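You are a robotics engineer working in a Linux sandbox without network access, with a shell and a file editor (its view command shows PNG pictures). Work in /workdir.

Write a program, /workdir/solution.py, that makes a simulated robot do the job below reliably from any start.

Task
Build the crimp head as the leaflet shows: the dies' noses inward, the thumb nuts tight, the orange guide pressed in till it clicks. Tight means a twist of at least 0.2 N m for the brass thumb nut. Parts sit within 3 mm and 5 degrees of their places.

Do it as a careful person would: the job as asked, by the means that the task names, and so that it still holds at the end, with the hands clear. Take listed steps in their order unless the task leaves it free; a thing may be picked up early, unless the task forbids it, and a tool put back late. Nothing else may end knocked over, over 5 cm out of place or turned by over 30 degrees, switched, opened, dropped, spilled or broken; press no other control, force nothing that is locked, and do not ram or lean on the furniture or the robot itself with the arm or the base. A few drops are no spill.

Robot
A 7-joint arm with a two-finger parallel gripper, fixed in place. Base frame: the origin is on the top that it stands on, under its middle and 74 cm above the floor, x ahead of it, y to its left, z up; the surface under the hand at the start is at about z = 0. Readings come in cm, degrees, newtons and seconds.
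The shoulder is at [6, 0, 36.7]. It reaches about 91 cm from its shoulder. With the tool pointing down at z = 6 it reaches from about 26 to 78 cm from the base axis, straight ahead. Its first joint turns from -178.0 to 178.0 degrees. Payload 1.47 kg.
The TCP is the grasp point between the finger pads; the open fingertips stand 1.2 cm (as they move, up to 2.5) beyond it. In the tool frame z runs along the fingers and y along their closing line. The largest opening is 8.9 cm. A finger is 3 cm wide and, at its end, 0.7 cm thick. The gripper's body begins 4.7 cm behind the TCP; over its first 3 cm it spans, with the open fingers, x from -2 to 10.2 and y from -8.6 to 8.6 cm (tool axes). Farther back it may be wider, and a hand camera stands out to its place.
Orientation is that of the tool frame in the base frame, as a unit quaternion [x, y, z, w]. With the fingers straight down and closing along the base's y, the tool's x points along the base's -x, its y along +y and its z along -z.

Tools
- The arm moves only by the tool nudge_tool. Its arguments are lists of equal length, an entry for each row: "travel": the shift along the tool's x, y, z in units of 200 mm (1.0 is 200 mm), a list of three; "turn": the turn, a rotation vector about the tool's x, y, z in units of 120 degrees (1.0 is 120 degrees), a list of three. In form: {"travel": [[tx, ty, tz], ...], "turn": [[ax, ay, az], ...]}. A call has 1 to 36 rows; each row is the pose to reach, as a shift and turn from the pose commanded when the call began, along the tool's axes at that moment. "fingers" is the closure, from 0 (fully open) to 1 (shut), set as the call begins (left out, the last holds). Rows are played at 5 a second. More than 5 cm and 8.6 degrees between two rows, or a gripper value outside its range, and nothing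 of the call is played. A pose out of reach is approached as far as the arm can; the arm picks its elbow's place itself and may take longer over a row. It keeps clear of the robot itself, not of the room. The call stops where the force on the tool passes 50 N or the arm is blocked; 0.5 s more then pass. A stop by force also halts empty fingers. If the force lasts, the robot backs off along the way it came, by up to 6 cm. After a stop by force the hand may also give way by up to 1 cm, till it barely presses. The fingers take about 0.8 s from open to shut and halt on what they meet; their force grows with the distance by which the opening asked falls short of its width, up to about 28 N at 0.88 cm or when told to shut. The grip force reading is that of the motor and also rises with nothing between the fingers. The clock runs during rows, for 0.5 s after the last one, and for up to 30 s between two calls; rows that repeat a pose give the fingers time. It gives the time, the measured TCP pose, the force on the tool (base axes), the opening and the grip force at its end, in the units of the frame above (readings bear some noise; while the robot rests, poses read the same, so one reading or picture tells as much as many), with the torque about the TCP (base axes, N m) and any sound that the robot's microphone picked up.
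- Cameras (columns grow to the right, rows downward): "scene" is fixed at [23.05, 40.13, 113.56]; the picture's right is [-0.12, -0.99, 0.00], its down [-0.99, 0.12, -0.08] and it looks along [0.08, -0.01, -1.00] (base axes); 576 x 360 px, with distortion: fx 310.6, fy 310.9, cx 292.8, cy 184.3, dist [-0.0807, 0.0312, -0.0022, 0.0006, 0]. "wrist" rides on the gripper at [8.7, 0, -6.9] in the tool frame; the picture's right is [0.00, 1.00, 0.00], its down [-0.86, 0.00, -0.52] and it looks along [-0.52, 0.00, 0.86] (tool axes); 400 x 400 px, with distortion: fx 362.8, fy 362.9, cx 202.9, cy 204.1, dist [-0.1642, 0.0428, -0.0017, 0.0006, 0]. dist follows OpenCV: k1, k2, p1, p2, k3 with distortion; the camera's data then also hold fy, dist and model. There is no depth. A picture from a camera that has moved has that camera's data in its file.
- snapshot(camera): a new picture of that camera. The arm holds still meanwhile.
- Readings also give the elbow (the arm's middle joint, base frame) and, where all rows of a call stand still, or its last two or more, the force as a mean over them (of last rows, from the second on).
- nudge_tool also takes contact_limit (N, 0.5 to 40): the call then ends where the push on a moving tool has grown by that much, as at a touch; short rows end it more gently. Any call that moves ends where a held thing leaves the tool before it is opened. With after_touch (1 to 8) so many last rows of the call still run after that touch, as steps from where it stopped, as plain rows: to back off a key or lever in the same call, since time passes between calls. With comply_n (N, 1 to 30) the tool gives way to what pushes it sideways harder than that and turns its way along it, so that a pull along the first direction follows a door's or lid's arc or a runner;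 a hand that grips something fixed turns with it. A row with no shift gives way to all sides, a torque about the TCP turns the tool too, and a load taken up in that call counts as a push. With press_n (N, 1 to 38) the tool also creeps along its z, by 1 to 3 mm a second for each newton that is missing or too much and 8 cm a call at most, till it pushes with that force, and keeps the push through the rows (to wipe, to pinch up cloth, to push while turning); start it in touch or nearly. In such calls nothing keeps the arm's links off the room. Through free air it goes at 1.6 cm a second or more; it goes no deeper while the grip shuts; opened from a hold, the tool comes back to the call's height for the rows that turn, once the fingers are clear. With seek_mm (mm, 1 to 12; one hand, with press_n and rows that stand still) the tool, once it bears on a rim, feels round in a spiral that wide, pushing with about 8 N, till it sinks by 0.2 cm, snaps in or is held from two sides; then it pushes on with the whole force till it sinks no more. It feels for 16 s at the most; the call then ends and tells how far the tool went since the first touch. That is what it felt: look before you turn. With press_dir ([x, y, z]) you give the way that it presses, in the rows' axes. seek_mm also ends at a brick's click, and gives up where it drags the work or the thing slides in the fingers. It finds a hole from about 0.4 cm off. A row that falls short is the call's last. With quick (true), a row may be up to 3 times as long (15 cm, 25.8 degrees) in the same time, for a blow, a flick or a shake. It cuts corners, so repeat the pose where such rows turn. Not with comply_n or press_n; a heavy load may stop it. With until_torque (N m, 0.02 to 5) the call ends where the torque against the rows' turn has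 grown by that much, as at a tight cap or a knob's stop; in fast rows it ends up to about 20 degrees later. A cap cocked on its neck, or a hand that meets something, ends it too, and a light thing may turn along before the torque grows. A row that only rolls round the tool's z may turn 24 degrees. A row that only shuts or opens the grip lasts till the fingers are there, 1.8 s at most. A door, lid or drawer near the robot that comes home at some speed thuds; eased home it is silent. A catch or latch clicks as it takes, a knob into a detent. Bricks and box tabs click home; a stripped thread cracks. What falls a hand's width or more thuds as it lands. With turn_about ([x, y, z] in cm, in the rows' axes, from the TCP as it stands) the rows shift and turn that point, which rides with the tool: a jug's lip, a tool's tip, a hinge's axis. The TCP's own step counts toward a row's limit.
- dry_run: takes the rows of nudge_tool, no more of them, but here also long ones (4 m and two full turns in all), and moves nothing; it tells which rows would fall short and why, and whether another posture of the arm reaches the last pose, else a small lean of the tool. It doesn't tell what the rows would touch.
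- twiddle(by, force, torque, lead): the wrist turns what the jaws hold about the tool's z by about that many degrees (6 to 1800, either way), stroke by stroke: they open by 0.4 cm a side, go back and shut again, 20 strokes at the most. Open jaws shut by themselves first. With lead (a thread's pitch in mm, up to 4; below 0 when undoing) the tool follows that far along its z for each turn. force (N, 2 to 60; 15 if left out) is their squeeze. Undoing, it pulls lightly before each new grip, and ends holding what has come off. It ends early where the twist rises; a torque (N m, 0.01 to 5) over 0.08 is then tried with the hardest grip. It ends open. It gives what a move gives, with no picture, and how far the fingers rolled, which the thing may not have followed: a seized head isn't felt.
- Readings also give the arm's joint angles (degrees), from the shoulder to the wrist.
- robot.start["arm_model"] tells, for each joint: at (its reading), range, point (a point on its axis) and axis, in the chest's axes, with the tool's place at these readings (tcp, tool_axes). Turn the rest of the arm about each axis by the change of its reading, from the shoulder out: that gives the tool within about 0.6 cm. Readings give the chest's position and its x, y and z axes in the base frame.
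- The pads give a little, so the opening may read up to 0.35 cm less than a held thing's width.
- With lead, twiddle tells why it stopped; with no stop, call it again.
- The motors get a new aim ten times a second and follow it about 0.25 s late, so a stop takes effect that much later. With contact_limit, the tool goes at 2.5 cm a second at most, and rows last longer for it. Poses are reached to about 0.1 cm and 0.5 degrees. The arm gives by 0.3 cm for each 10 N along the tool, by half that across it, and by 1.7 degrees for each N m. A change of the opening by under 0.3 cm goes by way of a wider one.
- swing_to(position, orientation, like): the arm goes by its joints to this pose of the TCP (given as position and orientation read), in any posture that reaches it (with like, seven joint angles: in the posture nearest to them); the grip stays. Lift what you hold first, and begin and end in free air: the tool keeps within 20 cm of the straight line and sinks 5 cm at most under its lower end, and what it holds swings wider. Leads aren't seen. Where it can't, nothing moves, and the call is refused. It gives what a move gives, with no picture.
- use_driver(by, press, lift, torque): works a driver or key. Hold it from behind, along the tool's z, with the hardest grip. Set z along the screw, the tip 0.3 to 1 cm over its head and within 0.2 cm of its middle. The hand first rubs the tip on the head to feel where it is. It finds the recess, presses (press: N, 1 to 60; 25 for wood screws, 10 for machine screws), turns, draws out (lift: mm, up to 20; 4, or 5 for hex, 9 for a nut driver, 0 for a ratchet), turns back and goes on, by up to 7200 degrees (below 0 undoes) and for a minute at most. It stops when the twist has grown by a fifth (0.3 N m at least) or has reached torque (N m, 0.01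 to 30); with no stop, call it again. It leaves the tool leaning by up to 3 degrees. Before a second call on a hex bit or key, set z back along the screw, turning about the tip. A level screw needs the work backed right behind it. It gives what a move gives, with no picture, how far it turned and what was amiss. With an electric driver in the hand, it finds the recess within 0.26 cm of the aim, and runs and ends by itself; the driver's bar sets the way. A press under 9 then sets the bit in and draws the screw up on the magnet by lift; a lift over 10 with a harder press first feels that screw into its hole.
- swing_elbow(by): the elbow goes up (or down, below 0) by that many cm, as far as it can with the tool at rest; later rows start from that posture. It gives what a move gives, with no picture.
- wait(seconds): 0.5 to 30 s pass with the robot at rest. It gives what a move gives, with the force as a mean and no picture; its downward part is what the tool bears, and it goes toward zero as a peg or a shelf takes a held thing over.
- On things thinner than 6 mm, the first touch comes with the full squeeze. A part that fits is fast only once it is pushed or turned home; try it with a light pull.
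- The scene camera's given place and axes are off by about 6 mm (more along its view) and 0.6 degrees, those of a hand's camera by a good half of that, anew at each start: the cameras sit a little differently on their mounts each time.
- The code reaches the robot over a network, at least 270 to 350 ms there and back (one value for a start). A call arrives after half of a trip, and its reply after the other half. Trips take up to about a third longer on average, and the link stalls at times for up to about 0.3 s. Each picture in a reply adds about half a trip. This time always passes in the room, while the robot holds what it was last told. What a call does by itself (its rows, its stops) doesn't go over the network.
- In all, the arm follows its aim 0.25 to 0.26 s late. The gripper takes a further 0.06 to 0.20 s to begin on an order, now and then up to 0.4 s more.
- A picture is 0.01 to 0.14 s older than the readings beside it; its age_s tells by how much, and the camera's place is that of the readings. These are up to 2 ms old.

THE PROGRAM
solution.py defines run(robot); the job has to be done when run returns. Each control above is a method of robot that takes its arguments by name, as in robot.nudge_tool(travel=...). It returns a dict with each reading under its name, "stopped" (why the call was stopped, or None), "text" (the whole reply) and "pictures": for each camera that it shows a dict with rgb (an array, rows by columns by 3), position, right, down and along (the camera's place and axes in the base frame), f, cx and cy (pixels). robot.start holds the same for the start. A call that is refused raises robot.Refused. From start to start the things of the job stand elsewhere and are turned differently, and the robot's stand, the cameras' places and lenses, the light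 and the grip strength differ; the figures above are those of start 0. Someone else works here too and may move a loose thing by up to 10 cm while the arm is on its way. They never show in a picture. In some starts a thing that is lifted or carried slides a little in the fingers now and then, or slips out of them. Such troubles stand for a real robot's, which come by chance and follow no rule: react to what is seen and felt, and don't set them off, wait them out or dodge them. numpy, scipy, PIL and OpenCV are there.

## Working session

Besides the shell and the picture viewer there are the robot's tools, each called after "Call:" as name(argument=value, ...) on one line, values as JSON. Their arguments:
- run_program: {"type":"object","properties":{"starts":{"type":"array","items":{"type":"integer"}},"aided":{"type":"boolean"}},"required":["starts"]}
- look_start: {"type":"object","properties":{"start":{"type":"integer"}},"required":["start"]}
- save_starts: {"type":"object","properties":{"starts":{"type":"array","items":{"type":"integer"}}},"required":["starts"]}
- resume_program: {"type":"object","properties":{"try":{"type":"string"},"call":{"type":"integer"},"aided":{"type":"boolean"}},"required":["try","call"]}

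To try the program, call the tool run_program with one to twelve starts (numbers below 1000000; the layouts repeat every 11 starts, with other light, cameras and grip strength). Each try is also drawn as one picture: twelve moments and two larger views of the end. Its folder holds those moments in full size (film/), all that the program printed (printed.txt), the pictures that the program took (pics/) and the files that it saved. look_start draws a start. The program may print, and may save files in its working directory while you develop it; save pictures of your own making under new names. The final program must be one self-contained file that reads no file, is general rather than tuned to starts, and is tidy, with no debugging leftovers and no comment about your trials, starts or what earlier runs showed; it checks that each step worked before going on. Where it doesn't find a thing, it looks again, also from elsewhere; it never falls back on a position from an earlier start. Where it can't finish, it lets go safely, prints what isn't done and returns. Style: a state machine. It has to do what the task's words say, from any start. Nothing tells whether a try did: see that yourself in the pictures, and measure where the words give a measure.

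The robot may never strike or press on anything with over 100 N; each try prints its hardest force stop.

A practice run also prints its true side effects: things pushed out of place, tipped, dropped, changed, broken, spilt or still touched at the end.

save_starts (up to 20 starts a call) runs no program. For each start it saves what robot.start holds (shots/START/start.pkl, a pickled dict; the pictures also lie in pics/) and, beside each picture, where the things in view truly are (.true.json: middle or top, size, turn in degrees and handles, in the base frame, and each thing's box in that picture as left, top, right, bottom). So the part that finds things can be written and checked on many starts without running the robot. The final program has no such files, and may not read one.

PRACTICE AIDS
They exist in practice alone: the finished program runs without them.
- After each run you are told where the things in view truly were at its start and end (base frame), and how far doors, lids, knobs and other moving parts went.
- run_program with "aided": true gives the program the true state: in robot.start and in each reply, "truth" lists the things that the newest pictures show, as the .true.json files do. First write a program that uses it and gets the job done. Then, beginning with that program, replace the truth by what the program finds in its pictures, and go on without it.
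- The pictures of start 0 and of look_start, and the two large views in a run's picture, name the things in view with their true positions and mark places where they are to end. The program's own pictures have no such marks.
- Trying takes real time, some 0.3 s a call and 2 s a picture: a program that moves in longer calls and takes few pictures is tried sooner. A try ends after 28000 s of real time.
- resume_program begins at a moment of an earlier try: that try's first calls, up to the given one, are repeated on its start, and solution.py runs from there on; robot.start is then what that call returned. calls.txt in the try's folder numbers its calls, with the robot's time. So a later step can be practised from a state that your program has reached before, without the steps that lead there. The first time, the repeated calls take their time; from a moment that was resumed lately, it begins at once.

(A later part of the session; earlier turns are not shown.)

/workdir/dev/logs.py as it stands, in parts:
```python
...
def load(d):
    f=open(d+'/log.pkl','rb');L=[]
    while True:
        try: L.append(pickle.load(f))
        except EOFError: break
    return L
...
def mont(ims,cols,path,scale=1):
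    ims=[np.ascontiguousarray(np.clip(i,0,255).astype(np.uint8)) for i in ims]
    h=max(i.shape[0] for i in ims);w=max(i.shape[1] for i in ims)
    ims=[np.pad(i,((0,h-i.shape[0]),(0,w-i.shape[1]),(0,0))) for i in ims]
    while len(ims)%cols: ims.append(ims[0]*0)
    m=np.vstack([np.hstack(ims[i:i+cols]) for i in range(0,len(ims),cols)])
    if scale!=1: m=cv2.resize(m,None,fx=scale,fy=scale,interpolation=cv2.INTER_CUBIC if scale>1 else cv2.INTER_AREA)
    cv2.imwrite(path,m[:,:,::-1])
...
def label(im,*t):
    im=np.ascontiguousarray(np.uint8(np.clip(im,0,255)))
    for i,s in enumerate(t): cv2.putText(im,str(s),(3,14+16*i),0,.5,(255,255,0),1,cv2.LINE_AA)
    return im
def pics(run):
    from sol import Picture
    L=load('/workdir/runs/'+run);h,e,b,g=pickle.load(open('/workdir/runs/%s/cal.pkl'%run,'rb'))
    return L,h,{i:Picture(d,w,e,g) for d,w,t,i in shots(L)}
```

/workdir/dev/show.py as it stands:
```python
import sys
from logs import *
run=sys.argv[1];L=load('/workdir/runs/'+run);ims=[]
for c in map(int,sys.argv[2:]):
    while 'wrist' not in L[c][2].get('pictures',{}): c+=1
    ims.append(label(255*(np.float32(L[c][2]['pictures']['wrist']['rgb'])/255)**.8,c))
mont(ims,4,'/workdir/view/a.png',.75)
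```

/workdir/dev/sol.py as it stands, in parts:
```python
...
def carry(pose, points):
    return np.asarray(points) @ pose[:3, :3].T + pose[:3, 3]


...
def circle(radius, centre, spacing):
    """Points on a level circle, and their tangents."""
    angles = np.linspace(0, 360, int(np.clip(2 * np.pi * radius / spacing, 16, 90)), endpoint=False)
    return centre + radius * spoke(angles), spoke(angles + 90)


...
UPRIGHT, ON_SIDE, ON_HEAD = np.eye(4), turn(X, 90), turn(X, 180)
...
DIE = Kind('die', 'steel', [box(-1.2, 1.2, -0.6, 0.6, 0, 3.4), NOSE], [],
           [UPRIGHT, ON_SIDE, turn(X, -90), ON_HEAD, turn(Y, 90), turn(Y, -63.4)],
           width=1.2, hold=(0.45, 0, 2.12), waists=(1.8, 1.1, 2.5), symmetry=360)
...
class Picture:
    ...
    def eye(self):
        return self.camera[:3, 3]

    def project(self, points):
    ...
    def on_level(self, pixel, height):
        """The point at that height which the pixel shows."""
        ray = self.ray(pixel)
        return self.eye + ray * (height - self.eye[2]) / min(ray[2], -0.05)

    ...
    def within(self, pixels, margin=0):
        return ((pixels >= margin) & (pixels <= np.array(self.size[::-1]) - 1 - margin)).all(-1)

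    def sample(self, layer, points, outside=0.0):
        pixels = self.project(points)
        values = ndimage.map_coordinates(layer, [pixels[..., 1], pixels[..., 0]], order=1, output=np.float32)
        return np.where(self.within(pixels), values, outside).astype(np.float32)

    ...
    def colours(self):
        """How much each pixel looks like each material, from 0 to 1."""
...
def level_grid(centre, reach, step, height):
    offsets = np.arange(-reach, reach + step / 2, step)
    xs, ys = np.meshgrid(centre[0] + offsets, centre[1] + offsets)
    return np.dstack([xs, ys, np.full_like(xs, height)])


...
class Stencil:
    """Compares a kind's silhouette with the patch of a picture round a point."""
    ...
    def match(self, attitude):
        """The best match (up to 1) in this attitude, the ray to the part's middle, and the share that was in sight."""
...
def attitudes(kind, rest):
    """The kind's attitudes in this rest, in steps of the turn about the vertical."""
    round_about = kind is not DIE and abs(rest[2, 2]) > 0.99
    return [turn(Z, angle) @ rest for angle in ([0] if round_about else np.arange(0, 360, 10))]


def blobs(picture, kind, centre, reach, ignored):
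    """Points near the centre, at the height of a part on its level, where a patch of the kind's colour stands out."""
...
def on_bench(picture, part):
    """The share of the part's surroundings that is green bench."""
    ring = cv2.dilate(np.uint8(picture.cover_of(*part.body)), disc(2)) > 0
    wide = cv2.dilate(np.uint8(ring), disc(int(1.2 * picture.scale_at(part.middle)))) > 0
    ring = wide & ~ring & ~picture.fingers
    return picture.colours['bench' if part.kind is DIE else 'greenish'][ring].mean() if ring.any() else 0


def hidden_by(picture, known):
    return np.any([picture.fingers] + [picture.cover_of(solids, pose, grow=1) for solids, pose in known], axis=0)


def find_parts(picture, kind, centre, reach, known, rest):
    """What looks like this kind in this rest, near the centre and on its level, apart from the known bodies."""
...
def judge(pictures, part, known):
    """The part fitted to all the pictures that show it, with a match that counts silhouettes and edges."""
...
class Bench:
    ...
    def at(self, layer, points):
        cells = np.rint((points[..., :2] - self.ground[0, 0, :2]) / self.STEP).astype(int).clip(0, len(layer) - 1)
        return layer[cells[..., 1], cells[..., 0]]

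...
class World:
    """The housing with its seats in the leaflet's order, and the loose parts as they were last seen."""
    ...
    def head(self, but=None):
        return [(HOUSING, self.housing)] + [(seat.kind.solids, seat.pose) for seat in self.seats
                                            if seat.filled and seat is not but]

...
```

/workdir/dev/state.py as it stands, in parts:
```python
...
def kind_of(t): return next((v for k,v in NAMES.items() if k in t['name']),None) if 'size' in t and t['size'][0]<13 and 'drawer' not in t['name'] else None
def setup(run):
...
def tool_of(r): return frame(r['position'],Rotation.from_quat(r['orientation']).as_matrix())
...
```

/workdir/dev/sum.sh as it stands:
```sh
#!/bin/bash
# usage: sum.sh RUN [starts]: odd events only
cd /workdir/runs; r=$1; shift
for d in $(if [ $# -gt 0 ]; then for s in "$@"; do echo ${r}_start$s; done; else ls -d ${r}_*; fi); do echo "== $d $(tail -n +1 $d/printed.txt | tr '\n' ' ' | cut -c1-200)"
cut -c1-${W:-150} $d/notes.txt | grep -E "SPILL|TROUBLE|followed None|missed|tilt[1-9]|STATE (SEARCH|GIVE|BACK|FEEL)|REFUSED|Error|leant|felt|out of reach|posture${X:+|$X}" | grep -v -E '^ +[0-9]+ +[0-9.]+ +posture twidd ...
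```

Call:
run_program(starts=[164,165,166,167,168,169,170,171,172,173,174,175], aided=true)

```text
start 164: the program ran to its end; ended at 1532 s after 481 calls; force stops 0; side effects: none; picture: runs/023_start164/film.png
truly, at the start (base frame, cm): brass nest bush middle [52.5, 9.6, 1.2], turned -99.0 degrees; crimp die middle [37.7, 37.2, 1.7], turned 106.0 degrees; crimp die middle [72.5, 7.4, 1.7], turned 28.0 degrees; crimp die middle [24.2, 23.6, 1.7], turned -139.0 degrees; crimp die middle [46.2, 39.6, 1.7], turned 1.0 degrees; crimp die middle [39.9, 4.9, 1.7], turned 6.0 degrees; crimp die middle [48.7, 6.2, 1.7], turned 4.0 degrees; blue head cover middle [19.1, 12.2, 1.1], turned -165.0 degrees; brass thumb nut middle [47.2, 33.6, 0.8], turned -39.0 degrees; brass thumb nut middle [32.5, 11.0, 0.8], turned 75.0 degrees; brass thumb nut middle [28.4, 36.1, 0.8], turned -59.0 degrees; orange sleeve guide middle [38.8, 29.3, 1.2], turned 73.0 degrees; leaflet middle [46.1, -10.7, 13.3], turned -179.0 degrees
truly, at the end (base frame, cm): blue head cover middle [40.0, 20.1, 6.8], turned 180.0 degrees; brass thumb nut middle [44.5, 22.6, 7.1], turned 27.0 degrees; brass thumb nut middle [35.5, 22.6, 7.1], turned -55.0 degrees; brass thumb nut middle [40.0, 14.8, 7.1], turned 28.0 degrees; orange sleeve guide middle [40.0, 20.1, 8.1], turned 13.0 degrees; leaflet middle [46.1, -10.7, 13.3], turned -179.0 degrees
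truly, parts that move: top tool cabinet drawer slides from 0 (shut) to 375 (open) mm: 0 at the start, 0 to 0 on the way, 0 at the end; second tool cabinet drawer slides from 0 (shut) to 375 (open) mm: 0 at the start, 0 to 0 on the way, 0 at the end
Recovering: the part has slipped out of the fingers
The crimp head is built.
calls 481 time 1531.5

start 165: the program ran to its end; ended at 1460 s after 486 calls; force stops 0; side effects: none; picture: runs/023_start165/film.png
truly, at the start (base frame, cm): brass nest bush middle [9.3, 46.9, 1.2], turned -53.0 degrees; crimp die middle [59.1, 43.0, 1.7], turned -167.0 degrees; crimp die middle [31.7, 42.3, 1.7], turned 179.0 degrees; crimp die middle [66.9, 39.5, 1.7], turned -27.0 degrees; crimp die middle [44.0, 41.6, 1.7], turned 104.0 degrees; crimp die middle [37.4, 39.6, 1.7], turned -161.0 degrees; crimp die middle [23.4, 16.9, 1.7], turned 21.0 degrees; blue head cover middle [10.1, 30.3, 1.1], turned 174.0 degrees; brass thumb nut middle [63.6, 19.7, 0.8], turned -109.0 degrees; brass thumb nut middle [22.1, 22.6, 0.8], turned -112.0 degrees; brass thumb nut middle [19.5, 42.7, 0.8], turned 85.0 degrees; orange sleeve guide middle [20.7, 34.2, 1.2], turned -44.0 degrees; leaflet middle [53.1, -9.7, 13.3], turned -163.0 degrees; motor oil bottle middle [89.0, -5.0, 33.2], turned -170.0 degrees
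truly, at the end (base frame, cm): blue head cover middle [35.0, 24.9, 6.8], turned -180.0 degrees; brass thumb nut middle [39.5, 27.6, 7.1], turned -111.0 degrees; brass thumb nut middle [30.5, 27.6, 7.1], turned 136.0 degrees; brass thumb nut middle [35.0, 19.8, 7.1], turned 166.0 degrees; orange sleeve guide middle [35.0, 24.9, 8.1], turned -74.0 degrees
Recovering: the part has slipped out of the fingers
Recovering: the part has slipped out of the fingers
The crimp head is built.
calls 486 time 1459.7

start 166: the program ran to its end; ended at 1325 s after 379 calls; force stops 0; side effects: none; picture: runs/023_start166/film.png
truly, at the start (base frame, cm): brass nest bush middle [24.3, 14.9, 1.2], turned 161.0 degrees; crimp die middle [54.4, 19.6, 1.7], turned 115.0 degrees; crimp die middle [54.4, 11.1, 1.7], turned -175.0 degrees; crimp die middle [73.6, -14.5, 1.7], turned -143.0 degrees; crimp die middle [61.8, -14.8, 1.7], turned 60.0 degrees; crimp die middle [73.7, 10.3, 1.7], turned -63.0 degrees; crimp die middle [48.9, 18.4, 1.7], turned -11.0 degrees; blue head cover middle [24.3, -0.4, 1.1], turned 166.0 degrees; brass thumb nut middle [55.2, -6.6, 0.8], turned 125.0 degrees; brass thumb nut middle [51.7, -1.4, 0.8], turned -38.0 degrees; brass thumb nut middle [41.7, 15.1, 0.8], turned 97.0 degrees; orange sleeve guide middle [46.7, 10.6, 1.2], turned 37.0 degrees
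truly, at the end (base frame, cm): blue head cover middle [40.0, 0.0, 6.8], turned 179.0 degrees; brass thumb nut middle [40.0, -5.2, 7.1], turned 111.0 degrees; brass thumb nut middle [35.5, 2.6, 7.1], turned 14.0 degrees; brass thumb nut middle [44.5, 2.6, 7.1], turned 161.0 degrees; orange sleeve guide middle [40.0, 0.0, 8.1], turned 112.0 degrees; leaflet middle [34.6, -24.6, 13.3], turned -177.0 degrees
truly, parts that move: top tool cabinet drawer slides from 0 (shut) to 375 (open) mm: 0 at the start, 0 to 0 on the way, 0 at the end; second tool cabinet drawer slides from 0 (shut) to 375 (open) mm: 0 at the start, 0 to 0 on the way, 0 at the end
The crimp head is built.
calls 379 time 1325.1

start 167: the program ran to its end; ended at 1232 s after 408 calls; force stops 0; side effects: none; picture: runs/023_start167/film.png
truly, at the start (base frame, cm): brass nest bush middle [54.5, -4.4, 1.2], turned 55.0 degrees; crimp die middle [51.1, 17.5, 1.7], turned -94.0 degrees; crimp die middle [78.2, 13.5, 1.7], turned -114.0 degrees; crimp die middle [44.8, 17.0, 1.7], turned 4.0 degrees; crimp die middle [74.1, 19.4, 1.7], turned 57.0 degrees; crimp die middle [36.5, 17.4, 1.7], turned -129.0 degrees; crimp die middle [49.6, -5.7, 1.7], turned 6.0 degrees; blue head cover middle [20.2, 5.3, 1.1], turned -157.0 degrees; brass thumb nut middle [78.7, 24.6, 0.8], turned 89.0 degrees; brass thumb nut middle [43.8, -6.9, 0.8], turned 81.0 degrees; brass thumb nut middle [33.0, 25.0, 0.8], turned -135.0 degrees; orange sleeve guide middle [35.5, 0.7, 1.2], turned 161.0 degrees; leaflet middle [40.2, -26.0, 13.3], turned -164.0 degrees
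truly, at the end (base frame, cm): blue head cover middle [44.9, 5.0, 6.8], turned -179.0 degrees; brass thumb nut middle [40.4, 7.6, 7.1], turned 166.0 degrees; brass thumb nut middle [49.4, 7.6, 7.1], turned 40.0 degrees; brass thumb nut middle [44.9, -0.2, 7.1], turned -134.0 degrees; orange sleeve guide middle [44.9, 5.0, 8.1], turned -64.0 degrees; leaflet middle [40.2, -26.0, 13.3], turned -164.0 degrees
The crimp head is built.
calls 408 time 1231.5

start 168: the program ran to its end; ended at 1603 s after 672 calls; force stops 1, the hardest at 50 N; side effects: ch die1 on the floor; picture: runs/023_start168/film.png
truly, at the start (base frame, cm): brass nest bush middle [32.5, 49.1, 1.2], turned -79.0 degrees; crimp die middle [45.0, 59.1, 1.7], turned -13.0 degrees; crimp die middle [22.8, 41.3, 1.7], turned 2.0 degrees; crimp die middle [52.8, 57.9, 1.7], turned -121.0 degrees; crimp die middle [37.4, 39.2, 1.7], turned 69.0 degrees; crimp die middle [46.9, 64.1, 1.7], turned 65.0 degrees; crimp die middle [59.8, 34.1, 1.7], turned 94.0 degrees; blue head cover middle [23.4, 5.3, 1.1], turned -82.0 degrees; brass thumb nut middle [27.1, 44.3, 0.8], turned -21.0 degrees; brass thumb nut middle [52.3, 35.2, 0.8], turned -61.0 degrees; brass thumb nut middle [37.8, 51.2, 0.8], turned -3.0 degrees; orange sleeve guide middle [21.4, 22.0, 1.2], turned -29.0 degrees; leaflet middle [64.9, 17.0, 13.3], turned -142.0 degrees
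truly, at the end (base frame, cm): brass nest bush middle [35.3, 28.2, 3.4], turned 10.0 degrees; crimp die middle [34.6, 30.5, 3.9], turned 105.0 degrees; crimp die middle [33.6, 26.5, 3.9], turned -135.0 degrees; crimp die middle [36.9, 29.9, 3.9], turned 45.0 degrees; crimp die middle [33.0, 28.8, 3.9], turned 165.0 degrees; crimp die middle [37.6, 27.6, 3.9], turned -14.0 degrees; blue head cover middle [23.4, 5.3, 1.1], turned -82.0 degrees; brass thumb nut middle [27.1, 44.3, 0.8], turned -21.0 degrees; brass thumb nut middle [52.3, 35.2, 0.8], turned -61.0 degrees; brass thumb nut middle [37.8, 51.2, 0.8], turned -3.0 degrees; orange sleeve guide middle [21.4, 22.0, 1.2], turned -29.0 degrees; leaflet middle [64.9, 17.0, 13.3], turned -142.0 degrees
Recovering: the part has slipped out of the fingers
Recovering: no way by the joints
Not fitted: 1 x die, 1 x cover, 3 x thumb nut, 1 x guide
calls 672 time 1602.1

start 169: the program ran to its end; ended at 1861 s after 579 calls; force stops 0; side effects: none; picture: runs/023_start169/film.png
truly, at the start (base frame, cm): crimp die middle [59.5, 28.7, 1.7], turned 108.0 degrees; crimp die middle [76.9, 30.3, 1.7], turned 10.0 degrees; crimp die middle [42.4, -3.1, 1.7], turned 134.0 degrees; crimp die middle [77.8, 11.9, 1.7], turned -149.0 degrees; crimp die middle [71.0, 1.1, 1.7], turned -5.0 degrees; crimp die middle [64.5, -4.9, 1.7], turned 108.0 degrees; blue head cover middle [20.8, 12.1, 1.1], turned 175.0 degrees; brass thumb nut middle [60.9, 5.4, 0.8], turned -103.0 degrees; brass thumb nut middle [71.6, 26.5, 0.8], turned 64.0 degrees; brass thumb nut middle [50.4, 25.1, 0.8], turned 122.0 degrees; orange sleeve guide middle [32.0, 18.3, 1.2], turned -175.0 degrees
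truly, at the end (base frame, cm): blue head cover middle [44.9, 9.9, 6.8], turned 180.0 degrees; brass thumb nut middle [44.9, 4.8, 7.1], turned -125.0 degrees; brass thumb nut middle [40.4, 12.6, 7.1], turned -136.0 degrees; brass thumb nut middle [49.4, 12.6, 7.1], turned -167.0 degrees; orange sleeve guide middle [44.9, 9.9, 8.1], turned 167.0 degrees; leaflet middle [32.5, -19.8, 13.3], turned -172.0 degrees
Recovering: the part has slipped out of the fingers
Recovering: the part has slipped out of the fingers
Recovering: the part has slipped out of the fingers
Recovering: the part has slipped out of the fingers
Recovering: the part has slipped out of the fingers
The crimp head is built.
calls 579 time 1861.2

start 170: the program ran to its end; ended at 1226 s after 359 calls; force stops 0; side effects: none; picture: runs/023_start170/film.png
truly, at the start (base frame, cm): brass nest bush middle [48.9, 31.4, 1.2], turned 144.0 degrees; crimp die middle [54.7, 12.0, 1.7], turned 78.0 degrees; crimp die middle [43.8, 33.5, 1.7], turned 15.0 degrees; crimp die middle [26.9, 24.5, 1.7], turned 144.0 degrees; crimp die middle [41.9, 38.5, 1.7], turned -3.0 degrees; crimp die middle [56.8, 35.1, 1.7], turned 64.0 degrees; crimp die middle [30.0, 9.9, 1.7], turned 169.0 degrees; blue head cover middle [19.0, 9.7, 1.1], turned -179.0 degrees; brass thumb nut middle [33.1, 40.0, 0.8], turned 164.0 degrees; brass thumb nut middle [71.1, 39.3, 0.8], turned -61.0 degrees; brass thumb nut middle [73.5, 33.0, 0.8], turned -60.0 degrees; orange sleeve guide middle [30.2, 33.8, 1.2], turned -136.0 degrees; leaflet middle [49.7, -4.5, 13.3], turned -175.0 degrees
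truly, at the end (base frame, cm): blue head cover middle [40.0, 20.0, 6.8], turned -180.0 degrees; brass thumb nut middle [44.5, 22.6, 7.1], turned -62.0 degrees; brass thumb nut middle [35.5, 22.6, 7.1], turned 19.0 degrees; brass thumb nut middle [40.0, 14.8, 7.1], turned -149.0 degrees; orange sleeve guide middle [40.0, 20.0, 8.1], turned -136.0 degrees; leaflet middle [49.7, -4.5, 13.3], turned -175.0 degrees
The crimp head is built.
calls 359 time 1225.8

start 171: the program ran to its end; ended at 1131 s after 349 calls; force stops 0; side effects: none; picture: runs/023_start171/film.png
truly, at the start (base frame, cm): brass nest bush middle [33.7, 30.8, 1.2], turned -87.0 degrees; crimp die middle [60.3, 27.7, 1.7], turned 61.0 degrees; crimp die middle [65.9, 26.2, 1.7], turned -179.0 degrees; crimp die middle [52.3, 23.7, 1.7], turned 76.0 degrees; crimp die middle [36.3, -6.3, 1.7], turned 65.0 degrees; crimp die middle [39.6, 21.8, 1.7], turned 35.0 degrees; crimp die middle [32.8, 20.1, 1.7], turned 173.0 degrees; blue head cover middle [21.5, 8.4, 1.1], turned -167.0 degrees; brass thumb nut middle [42.7, -7.2, 0.8], turned 102.0 degrees; brass thumb nut middle [21.3, 29.0, 0.8], turned -133.0 degrees; brass thumb nut middle [61.3, -2.3, 0.8], turned 91.0 degrees; orange sleeve guide middle [45.2, 22.7, 1.2], turned -83.0 degrees
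truly, at the end (base frame, cm): blue head cover middle [40.0, 10.0, 6.8], turned 180.0 degrees; brass thumb nut middle [40.0, 4.8, 7.1], turned 69.0 degrees; brass thumb nut middle [35.5, 12.6, 7.1], turned -120.0 degrees; brass thumb nut middle [44.5, 12.6, 7.1], turned 178.0 degrees; orange sleeve guide middle [40.0, 10.0, 8.1], turned -83.0 degrees; leaflet middle [40.8, -22.1, 13.3], turned -175.0 degrees
The crimp head is built.
calls 349 time 1130.4

start 172: the program ran to its end; ended at 2580 s after 742 calls; force stops 0; side effects: none; picture: runs/023_start172/film.png
truly, at the start (base frame, cm): brass nest bush middle [37.0, 31.8, 1.2], turned 148.0 degrees; crimp die middle [45.4, 40.1, 1.7], turned -169.0 degrees; crimp die middle [25.5, 30.6, 1.7], turned -79.0 degrees; crimp die middle [62.3, 33.5, 1.7], turned -107.0 degrees; crimp die middle [44.3, 5.1, 1.7], turned 81.0 degrees; crimp die middle [63.4, 41.6, 1.7], turned 43.0 degrees; crimp die middle [60.5, 6.3, 1.7], turned 140.0 degrees; blue head cover middle [10.3, 28.8, 1.1], turned -144.0 degrees; brass thumb nut middle [56.6, 35.7, 0.8], turned 98.0 degrees; brass thumb nut middle [53.3, 41.7, 0.8], turned -28.0 degrees; brass thumb nut middle [69.2, 37.4, 0.8], turned -100.0 degrees; orange sleeve guide middle [47.3, 17.9, 1.2], turned -131.0 degrees
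truly, at the end (base frame, cm): blue head cover middle [35.0, 20.0, 6.8], turned 180.0 degrees; brass thumb nut middle [35.0, 14.8, 7.1], turned 36.0 degrees; brass thumb nut middle [30.5, 22.6, 7.1], turned 137.0 degrees; brass thumb nut middle [39.5, 22.6, 7.1], turned 117.0 degrees; orange sleeve guide middle [35.0, 20.0, 8.1], turned -116.0 degrees; leaflet middle [40.5, -9.4, 13.3], turned 176.0 degrees
Recovering: the part has slipped out of the fingers
Recovering: the part has slipped out of the fingers
Recovering: the part has slipped out of the fingers
The crimp head is built.
calls 742 time 2580.0

start 173: the program ran to its end; ended at 1267 s after 409 calls; force stops 0; side effects: none; picture: runs/023_start173/film.png
truly, at the start (base frame, cm): brass nest bush middle [33.0, 34.5, 1.2], turned 119.0 degrees; crimp die middle [57.2, 42.1, 1.7], turned -9.0 degrees; crimp die middle [32.6, 42.0, 1.7], turned 150.0 degrees; crimp die middle [24.7, 30.9, 1.7], turned 75.0 degrees; crimp die middle [47.3, 22.9, 1.7], turned -8.0 degrees; crimp die middle [54.0, 32.7, 1.7], turned -50.0 degrees; crimp die middle [53.9, 21.4, 1.7], turned 177.0 degrees; blue head cover middle [26.8, 2.6, 1.1], turned 42.0 degrees; brass thumb nut middle [52.9, 52.8, 0.8], turned -44.0 degrees; brass thumb nut middle [27.7, 37.2, 0.8], turned -55.0 degrees; brass thumb nut middle [16.3, 19.6, 0.8], turned -116.0 degrees; orange sleeve guide middle [18.2, 11.7, 1.2], turned -46.0 degrees
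truly, at the end (base frame, cm): blue head cover middle [35.3, 21.2, 6.8], turned 105.0 degrees; brass thumb nut middle [36.7, 26.3, 7.1], turned -113.0 degrees; brass thumb nut middle [39.0, 17.6, 7.1], turned -9.0 degrees; brass thumb nut middle [30.3, 19.9, 7.1], turned -54.0 degrees; orange sleeve guide middle [35.3, 21.2, 8.1], turned -16.0 degrees; leaflet middle [54.8, -3.5, 13.3], turned -142.0 degrees
The crimp head is built.
calls 409 time 1266.5

start 174: the program ran to its end; ended at 1358 s after 431 calls; force stops 0; side effects: none; picture: runs/023_start174/film.png
truly, at the start (base frame, cm): brass nest bush middle [47.5, 14.3, 1.2], turned 13.0 degrees; crimp die middle [73.4, 34.7, 1.7], turned -169.0 degrees; crimp die middle [40.4, 14.9, 1.7], turned 118.0 degrees; crimp die middle [46.4, 34.6, 1.7], turned -102.0 degrees; crimp die middle [46.8, 44.5, 1.7], turned 60.0 degrees; crimp die middle [67.9, 39.0, 1.7], turned -123.0 degrees; crimp die middle [28.8, 15.9, 1.7], turned -161.0 degrees; blue head cover middle [15.3, 30.6, 1.1], turned -153.0 degrees; brass thumb nut middle [51.8, 14.5, 0.8], turned 84.0 degrees; brass thumb nut middle [70.1, 44.7, 0.8], turned 48.0 degrees; brass thumb nut middle [38.1, 42.5, 0.8], turned -137.0 degrees; orange sleeve guide middle [2.8, 28.9, 1.2], turned -98.0 degrees; leaflet middle [44.1, -0.6, 13.3], turned 174.0 degrees
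truly, at the end (base frame, cm): blue head cover middle [40.0, 25.0, 6.8], turned -180.0 degrees; brass thumb nut middle [44.5, 27.6, 7.1], turned 88.0 degrees; brass thumb nut middle [40.0, 19.8, 7.1], turned -141.0 degrees; brass thumb nut middle [35.5, 27.6, 7.1], turned -40.0 degrees; orange sleeve guide middle [40.0, 25.0, 8.1], turned -143.0 degrees; leaflet middle [44.1, -0.6, 13.3], turned 174.0 degrees
The crimp head is built.
calls 431 time 1357.8

start 175: the program ran to its end; ended at 1566 s after 366 calls; force stops 0; side effects: none; picture: runs/023_start175/film.png
truly, at the start (base frame, cm): brass nest bush middle [52.5, 9.6, 1.2], turned -99.0 degrees; crimp die middle [37.7, 37.2, 1.7], turned 106.0 degrees; crimp die middle [72.5, 7.4, 1.7], turned 28.0 degrees; crimp die middle [24.2, 23.6, 1.7], turned -139.0 degrees; crimp die middle [46.2, 39.6, 1.7], turned 1.0 degrees; crimp die middle [39.9, 4.9, 1.7], turned 6.0 degrees; crimp die middle [48.7, 6.2, 1.7], turned 4.0 degrees; blue head cover middle [19.1, 12.2, 1.1], turned -165.0 degrees; brass thumb nut middle [47.2, 33.6, 0.8], turned -39.0 degrees; brass thumb nut middle [32.5, 11.0, 0.8], turned 75.0 degrees; brass thumb nut middle [28.4, 36.1, 0.8], turned -59.0 degrees; orange sleeve guide middle [38.8, 29.3, 1.2], turned 73.0 degrees; leaflet middle [46.1, -10.7, 13.3], turned -179.0 degrees
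truly, at the end (base frame, cm): blue head cover middle [40.0, 20.0, 6.8], turned 180.0 degrees; brass thumb nut middle [44.5, 22.6, 7.1], turned 17.0 degrees; brass thumb nut middle [35.5, 22.6, 7.1], turned 101.0 degrees; brass thumb nut middle [40.0, 14.8, 7.1], turned 37.0 degrees; orange sleeve guide middle [40.0, 20.0, 8.1], turned 13.0 degrees; leaflet middle [46.1, -10.7, 13.3], turned -179.0 degrees
truly, parts that move: top tool cabinet drawer slides from 0 (shut) to 375 (open) mm: 0 at the start, 0 to 0 on the way, 0 at the end; second tool cabinet drawer slides from 0 (shut) to 375 (open) mm: 0 at the start, 0 to 0 on the way, 0 at the end
The crimp head is built.
calls 366 time 1566.3
```

```bash
cd /workdir && N=24 W=210 dev/sum.sh 023 168 | grep -v -E "swing_elbow|posture"; grep -n -E "force" runs/023_start168/notes.txt | cut -c1-260 | head; cd dev; python - <<'E'
from state import *
L=load('/workdir/runs/023_start168');prev=set()
for i,(n,k,r) in enumerate(L):
    if 'left the tool' in str(r.get('stopped')) or 'thud' in str(r.get('heard')):
        print(i,n,r['position'],r.get('heard'),r['stopped'])
        for j in range(i-3,i+2):
            print('  ',j,L[j][0],L[j][2].get('position'),[(t['centre'],t['tilt']) for t in L[j][2].get('truth',[]) if kind_of(t) is DIE and t['centre'][0]>40])
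E
```

```text
== 023_start168 Recovering: the part has slipped out of the fingers Recovering: no way by the joints Not fitted: 1 x die, 1 x cover, 3 x thumb nut, 1 x guide calls 672 time 1602.1 
  49   91.3 STATE SEARCH
 138  292.0 missed 0.01
 174  363.3 STATE SEARCH
 209  452.4 missed 0.00
 247  527.8 STATE SEARCH
 272  598.0 TROUBLE Dropped('the part has slipped out of the fingers')
 301  651.8 STATE SEARCH
 363  808.8 STATE SEARCH
 399  909.9 missed 0.00
 432  975.1 STATE SEARCH
 500 1163.7 missed 0.00
 515 1189.6 pick <die m0.56 at [  6.56 -18.18   1.32] tilt63 roll48 lean25>-40 w1.2 c19.3 bench>
 517 1202.3 TROUBLE Blocked('no way by the joints')
 525 1217.5 STATE SEARCH
 555 1308.6 missed 0.00
 570 1333.9 STATE SEARCH
 604 1427.5 missed 0.00
 619 1451.4 STATE SEARCH
 672 1602.1 STATE GIVE_UP
196: 517 1202.3     swing_to [13.4, -23.73, 27.82] 8.90 [0.2, -0.3, -0.1] stopped: the force on the tool passed its limit at 50 N (the readings are from after the stop)
272 nudge_tool [24.04, 39.93, 8.93] thud, thud stopped in row 9: the held thing left the tool; the commanded pose is now the measured one
   269 nudge_tool [23.82, 41.32, 4.74] [([52.8, 57.9, 1.7], 0), ([46.9, 64.1, 1.7], 0)]
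   270 nudge_tool [23.81, 41.29, 4.73] [([52.8, 57.9, 1.7], 0), ([46.9, 64.1, 1.7], 0)]
   271 snapshot None [([52.8, 57.9, 1.7], 0), ([46.9, 64.1, 1.7], 0)]
   272 nudge_tool [24.04, 39.93, 8.93] [([52.8, 57.9, 1.7], 0), ([46.9, 64.1, 1.7], 0)]
   273 nudge_tool [24.03, 39.83, 11.87] [([52.8, 57.9, 1.7], 0), ([46.9, 64.1, 1.7], 0)]
273 nudge_tool [24.03, 39.83, 11.87] thud None
   270 nudge_tool [23.81, 41.29, 4.73] [([52.8, 57.9, 1.7], 0), ([46.9, 64.1, 1.7], 0)]
   271 snapshot None [([52.8, 57.9, 1.7], 0), ([46.9, 64.1, 1.7], 0)]
   272 nudge_tool [24.04, 39.93, 8.93] [([52.8, 57.9, 1.7], 0), ([46.9, 64.1, 1.7], 0)]
   273 nudge_tool [24.03, 39.83, 11.87] [([52.8, 57.9, 1.7], 0), ([46.9, 64.1, 1.7], 0)]
   274 nudge_tool [23.94, 39.88, 28.14] [([52.8, 57.9, 1.7], 0), ([46.9, 64.1, 1.7], 0)]
```

```bash
cd /workdir && awk '$1>=20 && $1<=300' runs/023_start168/notes.txt | grep -v -E "swing_elbow|posture|STATE (CHOOSE|APPROACH|GRASP|INSERT|BRING|VERIFY)|over |pressed" | cut -c1-330; cd dev; python show.py 023_start168 20 22 24 26 28 30 32 267 271 277 281 285
```

```text
  27   40.5   seen (12.0s) cover[23.3  5.2] t0 m0.89; bush[32.3 49.1] t0 m0.87; die[52.7 57.9] t0 m0.85; die[59.7 34. ] t0 m0.84; die[44.7 59.1] t0 m0.84; die[22.6 41.3] t0 m0.84; thumb nut[37.6 51.1] t0 m0.82; die[37.2 39.2] t0 m0.79; guide[21.2 21.9] t0 m0.79; thumb nut[27.  44.2] t0 m0.79; thumb nut[52.1 35.2] t0 m0.76; gone 
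  27   40.5 pick <bush m0.87 at [32.32 49.07  1.16] tilt0 roll105 lean0>0 w2.0 c0.5 seat0>
  31   60.9 followed [32.41 49.07  1.16]
  37   70.6 grip 0.86 [-0.02  0.    0.02] 2.03
  39   75.8 slid 0.78 0.78 [-0.   -0.    0.02] 0.42
  49   91.3 sits bush 0.74 -0.04
  49   91.3 STATE SEARCH
  66  114.3   seen (65.7s) cover[23.3  5.2] t0 m0.88; die[52.7 57.8] t0 m0.84; die[59.7 34. ] t0 m0.84; die[22.6 41.2] t0 m0.84; die[44.7 59.1] t0 m0.82; die[37.2 39.2] t0 m0.82; thumb nut[37.6 51.1] t0 m0.81; guide[21.2 21.9] t0 m0.81; thumb nut[52.1 35.2] t0 m0.79; thumb nut[27.  44.2] t0 m0.78; gone ['cover', 'die', 'die', 'd
  66  114.3 STATE SPOT_STRAY
  80  162.4 strays []
  80  162.4 pick <die m0.82 at [37.23 39.16  1.73] tilt0 roll-18 lean0>0 w1.2 c0.0 seat1>
  84  169.6 followed [37.28 39.15  1.73]
  91  180.0 grip 0.77 [0.04 0.01 0.05] 1.18
  93  183.4 slid 0.62 0.70 [-0.12  0.    0.09] 0.36
 103  199.6 sits die 0.47 0.01
 103  199.6 STATE SEARCH
 119  221.3   seen (55.6s) cover[23.3  5.2] t0 m0.89; die[59.7 34. ] t0 m0.85; die[52.7 57.8] t0 m0.84; die[44.8 59.1] t0 m0.84; die[22.6 41.2] t0 m0.83; guide[21.2 21.9] t0 m0.82; thumb nut[37.7 51.1] t0 m0.81; thumb nut[27.  44.2] t0 m0.79; thumb nut[52.1 35.2] t0 m0.77; die[  6.7 -18.2] t63 m0.55; gone ['cover', 'die', 'die',
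 119  221.3 STATE SPOT_STRAY
 133  270.7 strays [array([38.64, 28.68,  4.33])]
 133  270.7 STATE PINCH
 133  270.7 pick <die m0.00 at [38.64 28.68  4.33] tilt0 roll85 lean0>0 w2.6 c5.3 bench> 6.20 [39.21 28.11  3.43]
 137  290.1 pinch [-0.03  0.   -0.07]
 138  292.0 missed 0.01
 140  295.5 STATE LOOK_AGAIN
 153  317.7   seen (5.2s) thumb nut[52.2 35.2] t0 m0.80; gone ['thumb nut']
 153  317.7 pick <die m0.85 at [59.65 33.97  1.73] tilt0 roll-61 lean0>0 w1.2 c1.1 seat6>
 158  333.2 followed [59.73 34.01  1.73]
 162  339.7 grip 0.69 [-0.05 -0.01 -0.  ] 1.20
 164  346.7 slid 0.66 0.74 [ 0.07  0.   -0.04] 0.19
 174  363.3 sits die 0.62 -0.05
 174  363.3 STATE SEARCH
 190  385.7   seen (48.5s) cover[23.3  5.2] t0 m0.89; die[44.8 59.1] t0 m0.84; die[52.7 57.8] t0 m0.83; die[22.6 41.2] t0 m0.82; thumb nut[37.7 51.1] t0 m0.82; guide[21.2 21.9] t0 m0.80; thumb nut[52.1 35.2] t0 m0.78; thumb nut[27.  44.2] t0 m0.77; die[  6.6 -18.1] t63 m0.55; gone ['thumb nut', 'cover', 'die', 'die', 'die', 'gui
 190  385.7 STATE SPOT_STRAY
 204  433.4 strays [array([38.38, 28.01,  2.26]), array([39.72, 26.43,  7.87])]
 204  433.4 STATE PINCH
 204  433.4 pick <die m0.00 at [39.72 26.43  7.87] tilt0 roll-7 lean0>0 w2.6 c0.4 bench> 6.20 [39.72 26.43  6.97]
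 208  450.4 pinch [ 0.03 -0.   -0.15]
 209  452.4 missed 0.00
 211  456.2 STATE LOOK_AGAIN
 224  476.6   seen (8.2s) thumb nut[52.2 35.2] t0 m0.77; gone ['thumb nut']
 224  476.6 pick <die m0.84 at [44.75 59.05  1.73] tilt0 roll67 lean0>0 w1.2 c1.4 seat2>
 229  494.9 followed [44.83 59.03  1.73]
 235  504.0 grip 0.78 [-0.08 -0.    0.04] 1.19
 237  511.3 slid 0.67 0.67 [-0.04  0.    0.  ] 1.28
 247  527.8 sits die 0.48 -0.04
 247  527.8 STATE SEARCH
 263  550.5   seen (55.1s) cover[23.3  5.2] t0 m0.89; die[46.8 64. ] t0 m0.87; die[22.6 41.2] t0 m0.85; thumb nut[37.7 51.1] t0 m0.83; die[52.7 57.8] t0 m0.82; guide[21.2 21.9] t0 m0.81; thumb nut[52.1 35.2] t0 m0.80; thumb nut[27.  44.2] t0 m0.77; gone ['thumb nut', 'cover', 'die', 'die', 'thumb nut', 'guide', 'thumb nut']
 263  550.5 pick <die m0.85 at [22.63 41.23  1.73] tilt0 roll65 lean0>0 w1.2 c1.4 seat3>
 267  587.9 followed [22.71 41.22  1.73]
 271  594.6 grip 0.63 [ 0.   -0.02  0.07] 1.20
 272  598.0     nudge_tool [24.04, 39.93, 8.93] 0.00 [-0.3, 0.2, 1.5] heard: thud, thud | stopped in row 9: the held thing left the tool
 272  598.0 TROUBLE Dropped('the part has slipped out of the fingers')
 272  598.0 STATE RECOVER
 273  600.1     nudge_tool [24.03, 39.83, 11.87] 0.00 [0.3, -0.7, -0.1] heard: thud
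 273  600.1 STATE LOOK_AGAIN
 286  624.0   seen (5.3s) thumb nut[27.  44.2] t0 m0.83; gone ['thumb nut']
 286  624.0 STATE SPOT_STRAY
```

View /workdir/view/a.png

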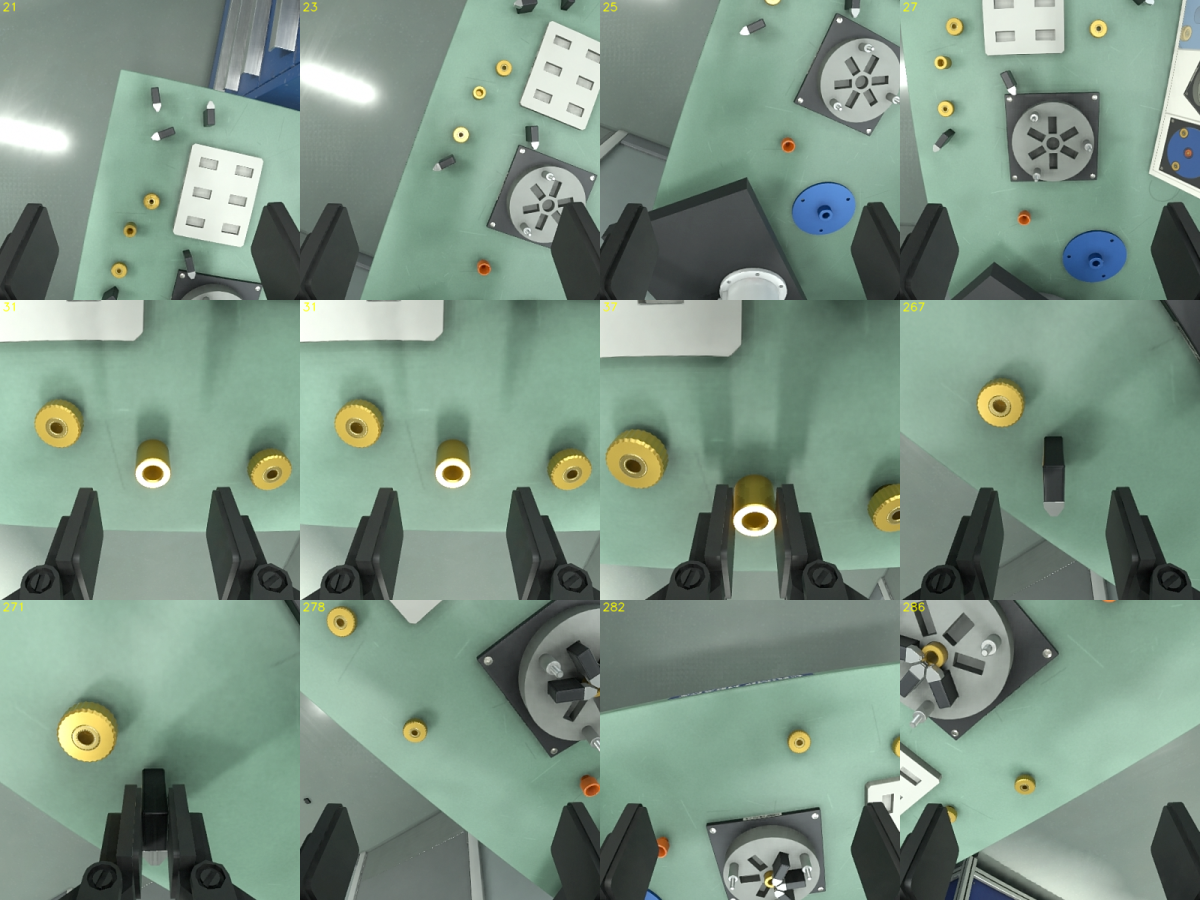

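```bash
cd /workdir/dev && cat t20.py | head -30; python - <<'E'
from state import *
np.set_printoptions(precision=2,suppress=True)
L,h,P=pics('023_start168');W=World(h)
ps=[P[k] for k in P if 12<k<28];print([k for k in P if 12<k<28])
c=np.r_[46.9,64.1,h[2,3]]
for p in ps:
    if p.within(p.project(c)):
        mid=p.on_level(p.centre,c[2]);print('field',np.linalg.norm(mid-c),0.85*(p.eye[2]-c[2]),p.project(c))
        f=find_parts(p,DIE,c,3,W.head(),UPRIGHT)
        for q in f:
            print(q.middle,q.match,on_bench(p,q),judge(ps,q,W.head()).match)
ps=[P[k] for k in P if 103<k<120]
c=np.r_[6.6,-18.2,h[2,3]];ims=[]
for p in ps:
    if p.within(p.project(c)):
        im=p.rgb.copy();cv2.circle(im,tuple(np.int32(p.project(c))),16,(255,0,255),1);ims.append(im)
for rng,pt in (((119,134),[38.64, 28.68,  4.33]),((190,205),[39.72, 26.43,  7.87])):
    for k in P:
        if rng[0]<k<rng[1] and P[k].within(P[k].project(np.array(pt)),20) and len(ims)<8:
            p=P[k];z=4;M=np.c_[z*np.eye(2),200-z*p.project(np.array(pt))];im=cv2.warpAffine(p.rgb,M,(400,400),flags=cv2.INTER_CUBIC);cv2.circle(im,(200,200),6,(255,0,255),1);ims.append(label(im,k))
mont(ims,4,'/workdir/view/a.png',.75)
E
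```

```text
# where natural and forced drops came to rest
from state import *
import glob,re
for d in sorted(glob.glob('/workdir/runs/01[4-9]_*')+glob.glob('/workdir/runs/02*')):
    try: N=open(d+'/notes.txt').read().split('\n');h=pickle.load(open(d+'/cal.pkl','rb'))[0]
    except FileNotFoundError: continue
    L=None;o=[]
    for n,l in enumerate(N):
        if 'TROUBLE Dropped' in l:
            L=L or load(d);c=int(l.split()[0]);kind=[x for x in N[:n] if 'pick <' in x][-1].split('<')[1].split()[0]
            kind={'thumb':'nut'}.get(kind,kind)
            old=[t['centre'] for x in L[:c-1] for t in x[2].get('truth',[])]
            new=[t for x in L[c+3:c+16] for t in x[2].get('truth',[]) if kind in t['name'] and t['centre'][2]<12 and min(np.linalg.norm(np.array(old)-t['centre'],axis=1))>.35]
            if new:
                t=new[0];o.append('%s%s r%.0f z%.1f t%d'%('*' if any('SPILL' in x for x in N[n-4:n]) else '',kind,np.linalg.norm(t['centre'][:2]-h[:2,3]),t['centre'][2],t.get('tilt',-1)))
            else: o.append(kind+' ?')
    if o: print(d[-12:],'; '.join(o))
[15, 17, 19, 21, 23, 25, 27]
field 8.355551458776002 37.5533007911614 [208.14 135.89]
```

View /workdir/view/a.png

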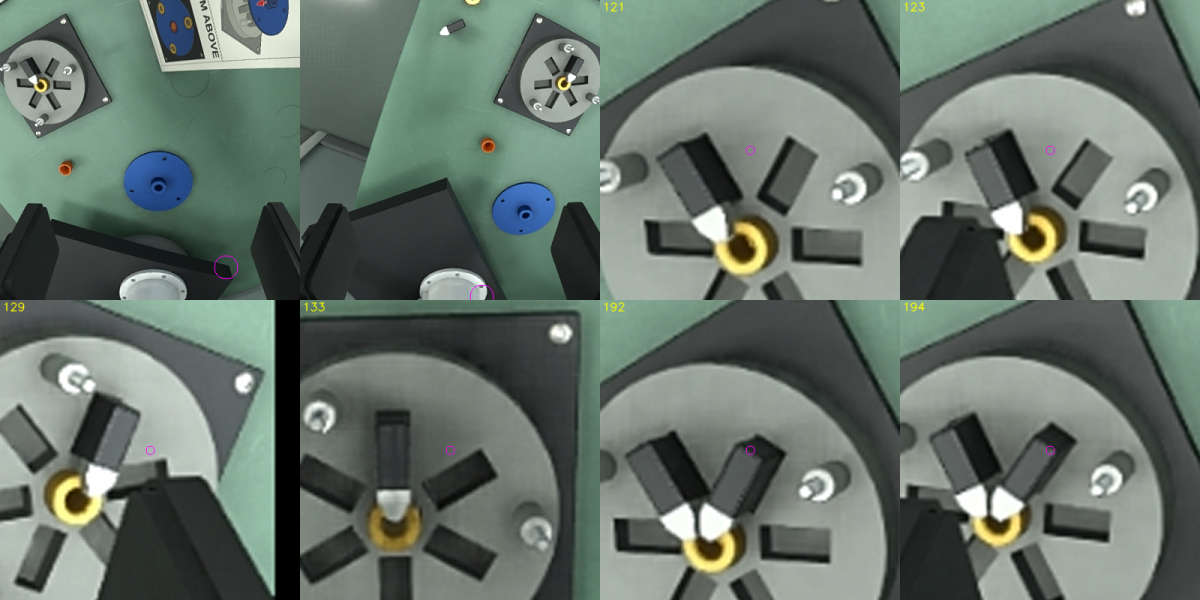

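```bash
cd /workdir/dev && python - <<'E'
from state import *
np.set_printoptions(precision=2,suppress=True)
L,h,P=pics('023_start168');W=World(h)
c=np.r_[46.9,64.1,h[2,3]];ims=[]
for k in P:
    p=P[k]
    if k<264 and p.within(p.project(c)) and p.eye[2]>30:
        ig=hidden_by(p,W.head());bl=blobs(p,DIE,c,4,ig)
        size=.4*DIE.radius;g=level_grid(c,4+3*size,size/3,c[2]+1.7);lay=p.sample(p.colours['steel']*~ig,g);resp=cv2.GaussianBlur(lay,(0,0),3)-cv2.GaussianBlur(lay,(0,0),8)
        st=Stencil(p,DIE,c+1.7*Z,.6*DIE.radius,ig);m=max(st.match(a)[0] for a in attitudes(DIE,UPRIGHT))
        print(k,p.project(c),len(bl),'resp %.2f'%resp[15:-15,15:-15].max(),'match %.2f'%m,[round(q.match,2) for q in find_parts(p,DIE,c,4,W.head(),UPRIGHT)])
        if len(ims)<8:
            z=4;M=np.c_[z*np.eye(2),150-z*p.project(c+1.7*Z)]
            ims+=[label(cv2.warpAffine(p.rgb,M,(300,300)),k),cv2.warpAffine(np.dstack([p.colours['steel']*255]*3),M,(300,300))]
mont(ims,4,'/workdir/view/a.png')
E
```

```text
21 [208.14 135.89] 0 resp 0.25 match 0.85 []
60 [208.8  136.04] 0 resp 0.24 match 0.86 []
74 [208.7  136.78] 0 resp 0.25 match 0.87 []
113 [209.86 136.1 ] 0 resp 0.24 match 0.86 []
127 [207.38 136.59] 0 resp 0.24 match 0.86 []
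184 [208.2  136.61] 0 resp 0.24 match 0.86 []
198 [208.64 136.39] 0 resp 0.24 match 0.87 []
257 [208.71 136.17] 1 resp 0.26 match 0.88 [np.float32(0.87)]
```

View /workdir/view/a.png

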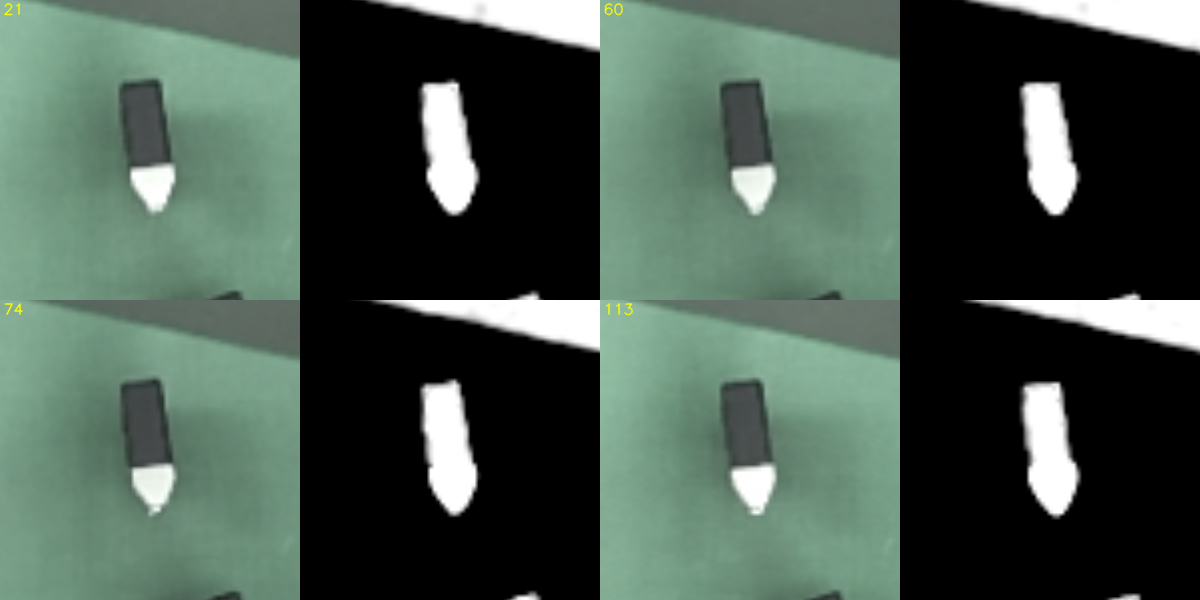

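```bash
cd /workdir/dev && cat > t22.py <<'E'
# how far dropped parts travel
from state import *
import glob,collections
R=collections.defaultdict(list)
for d in sorted(glob.glob('/workdir/runs/01[4-9]_*')+glob.glob('/workdir/runs/02*')):
    try: N=open(d+'/notes.txt').read().split('\n');h=pickle.load(open(d+'/cal.pkl','rb'))[0]
    except FileNotFoundError: continue
    L=None
    for n,l in enumerate(N):
        if 'TROUBLE Dropped' in l and not any('SPILL' in x for x in N[n-4:n]):
            L=L or load(d);c=int(l.split()[0]);kind=[x for x in N[:n] if 'pick <' in x][-1].split('<')[1].split()[0]
            kind={'thumb':'nut'}.get(kind,kind)
            old=[t['centre'] for x in L[:c-1] for t in x[2].get('truth',[])]
            new=[t for x in L[c+3:c+16] for t in x[2].get('truth',[]) if kind in t['name'] and t['centre'][2]<12 and min(np.linalg.norm(np.array(old)-t['centre'],axis=1))>.35]
            p=carry(tool_of(L[c][2]),[0,0,2]);fr=next(np.array(x[2]['position']) for x in L[c-1::-1] if 'position' in x[2])
            if new: R[kind].append('%.0f%s'%(np.linalg.norm(new[0]['centre'][:2]-p[:2]),'*' if np.linalg.norm(fr[:2]-p[:2])<4 else ''))
            else: R[kind].append('?')
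for k in R: print(k,' '.join(sorted(R[k],key=lambda s:(len(s.strip('*')),s))))
E
python t22.py; cat > t23.py <<'E'
# clearance of the start places from the bench's edge
from state import *
for s in range(164,175):
    L,P,W,pl=setup('023_start%d'%s);B=pl.bench
    lab,n=ndimage.label(B.cluttered>0);ar=np.bincount(lab.ravel())[lab]/4
    edge=ndimage.distance_transform_edt(~((B.cluttered>0)&(ar>350)))*.5
    print(s%11,sorted((round(float(B.at(edge,q.middle)),1),q.kind.name[:3]) for q in W.loose)[:7])
E
python t23.py
```

```text
die 0* 2 2* 2* 3 3 3 4 4 4 5 5 5 6 6 6 6* 7 7 7 8 8 9 9 ? ? 10 11 12 15 115*
nut 1* 1* 1* 2 2* 3 3 3* 4 5 5 5* 6 6 7 7 8 8 8 ? ? 12
bush 5 5* 6 8 ?
guide 4*
cover ? ?
10 [(5.0, 'die'), (5.5, 'die'), (6.1, 'die'), (7.0, 'die'), (7.5, 'die'), (8.5, 'thu'), (10.5, 'bus')]
0 [(2.5, 'bus'), (6.5, 'die'), (6.5, 'die'), (7.0, 'die'), (7.0, 'thu'), (8.0, 'die'), (9.5, 'thu')]
1 [(4.5, 'die'), (4.5, 'die'), (4.5, 'die'), (5.5, 'die'), (7.0, 'die'), (8.0, 'thu'), (9.0, 'thu')]
2 [(4.5, 'thu'), (4.5, 'thu'), (5.0, 'die'), (7.0, 'bus'), (7.3, 'die'), (7.4, 'thu'), (9.0, 'die')]
3 [(4.2, 'die'), (4.3, 'die'), (6.4, 'die'), (6.7, 'die'), (7.1, 'thu'), (7.8, 'bus'), (9.2, 'die')]
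4 [(4.0, 'die'), (5.0, 'die'), (5.5, 'die'), (6.0, 'die'), (8.0, 'thu'), (9.5, 'thu'), (11.9, 'cov')]
5 [(4.5, 'thu'), (4.5, 'thu'), (5.0, 'thu'), (6.0, 'die'), (6.5, 'die'), (6.5, 'die'), (9.5, 'die')]
6 [(3.5, 'bus'), (5.5, 'thu'), (5.5, 'thu'), (6.2, 'die'), (7.0, 'die'), (8.5, 'die'), (8.6, 'thu')]
7 [(3.0, 'thu'), (3.2, 'die'), (4.5, 'thu'), (4.7, 'die'), (5.0, 'die'), (7.5, 'die'), (9.0, 'thu')]
8 [(3.2, 'thu'), (7.4, 'die'), (7.4, 'thu'), (8.1, 'die'), (9.6, 'die'), (9.6, 'gui'), (10.1, 'thu')]
9 [(5.0, 'die'), (5.0, 'die'), (5.0, 'thu'), (5.5, 'die'), (5.6, 'die'), (6.0, 'bus'), (6.5, 'thu')]
```

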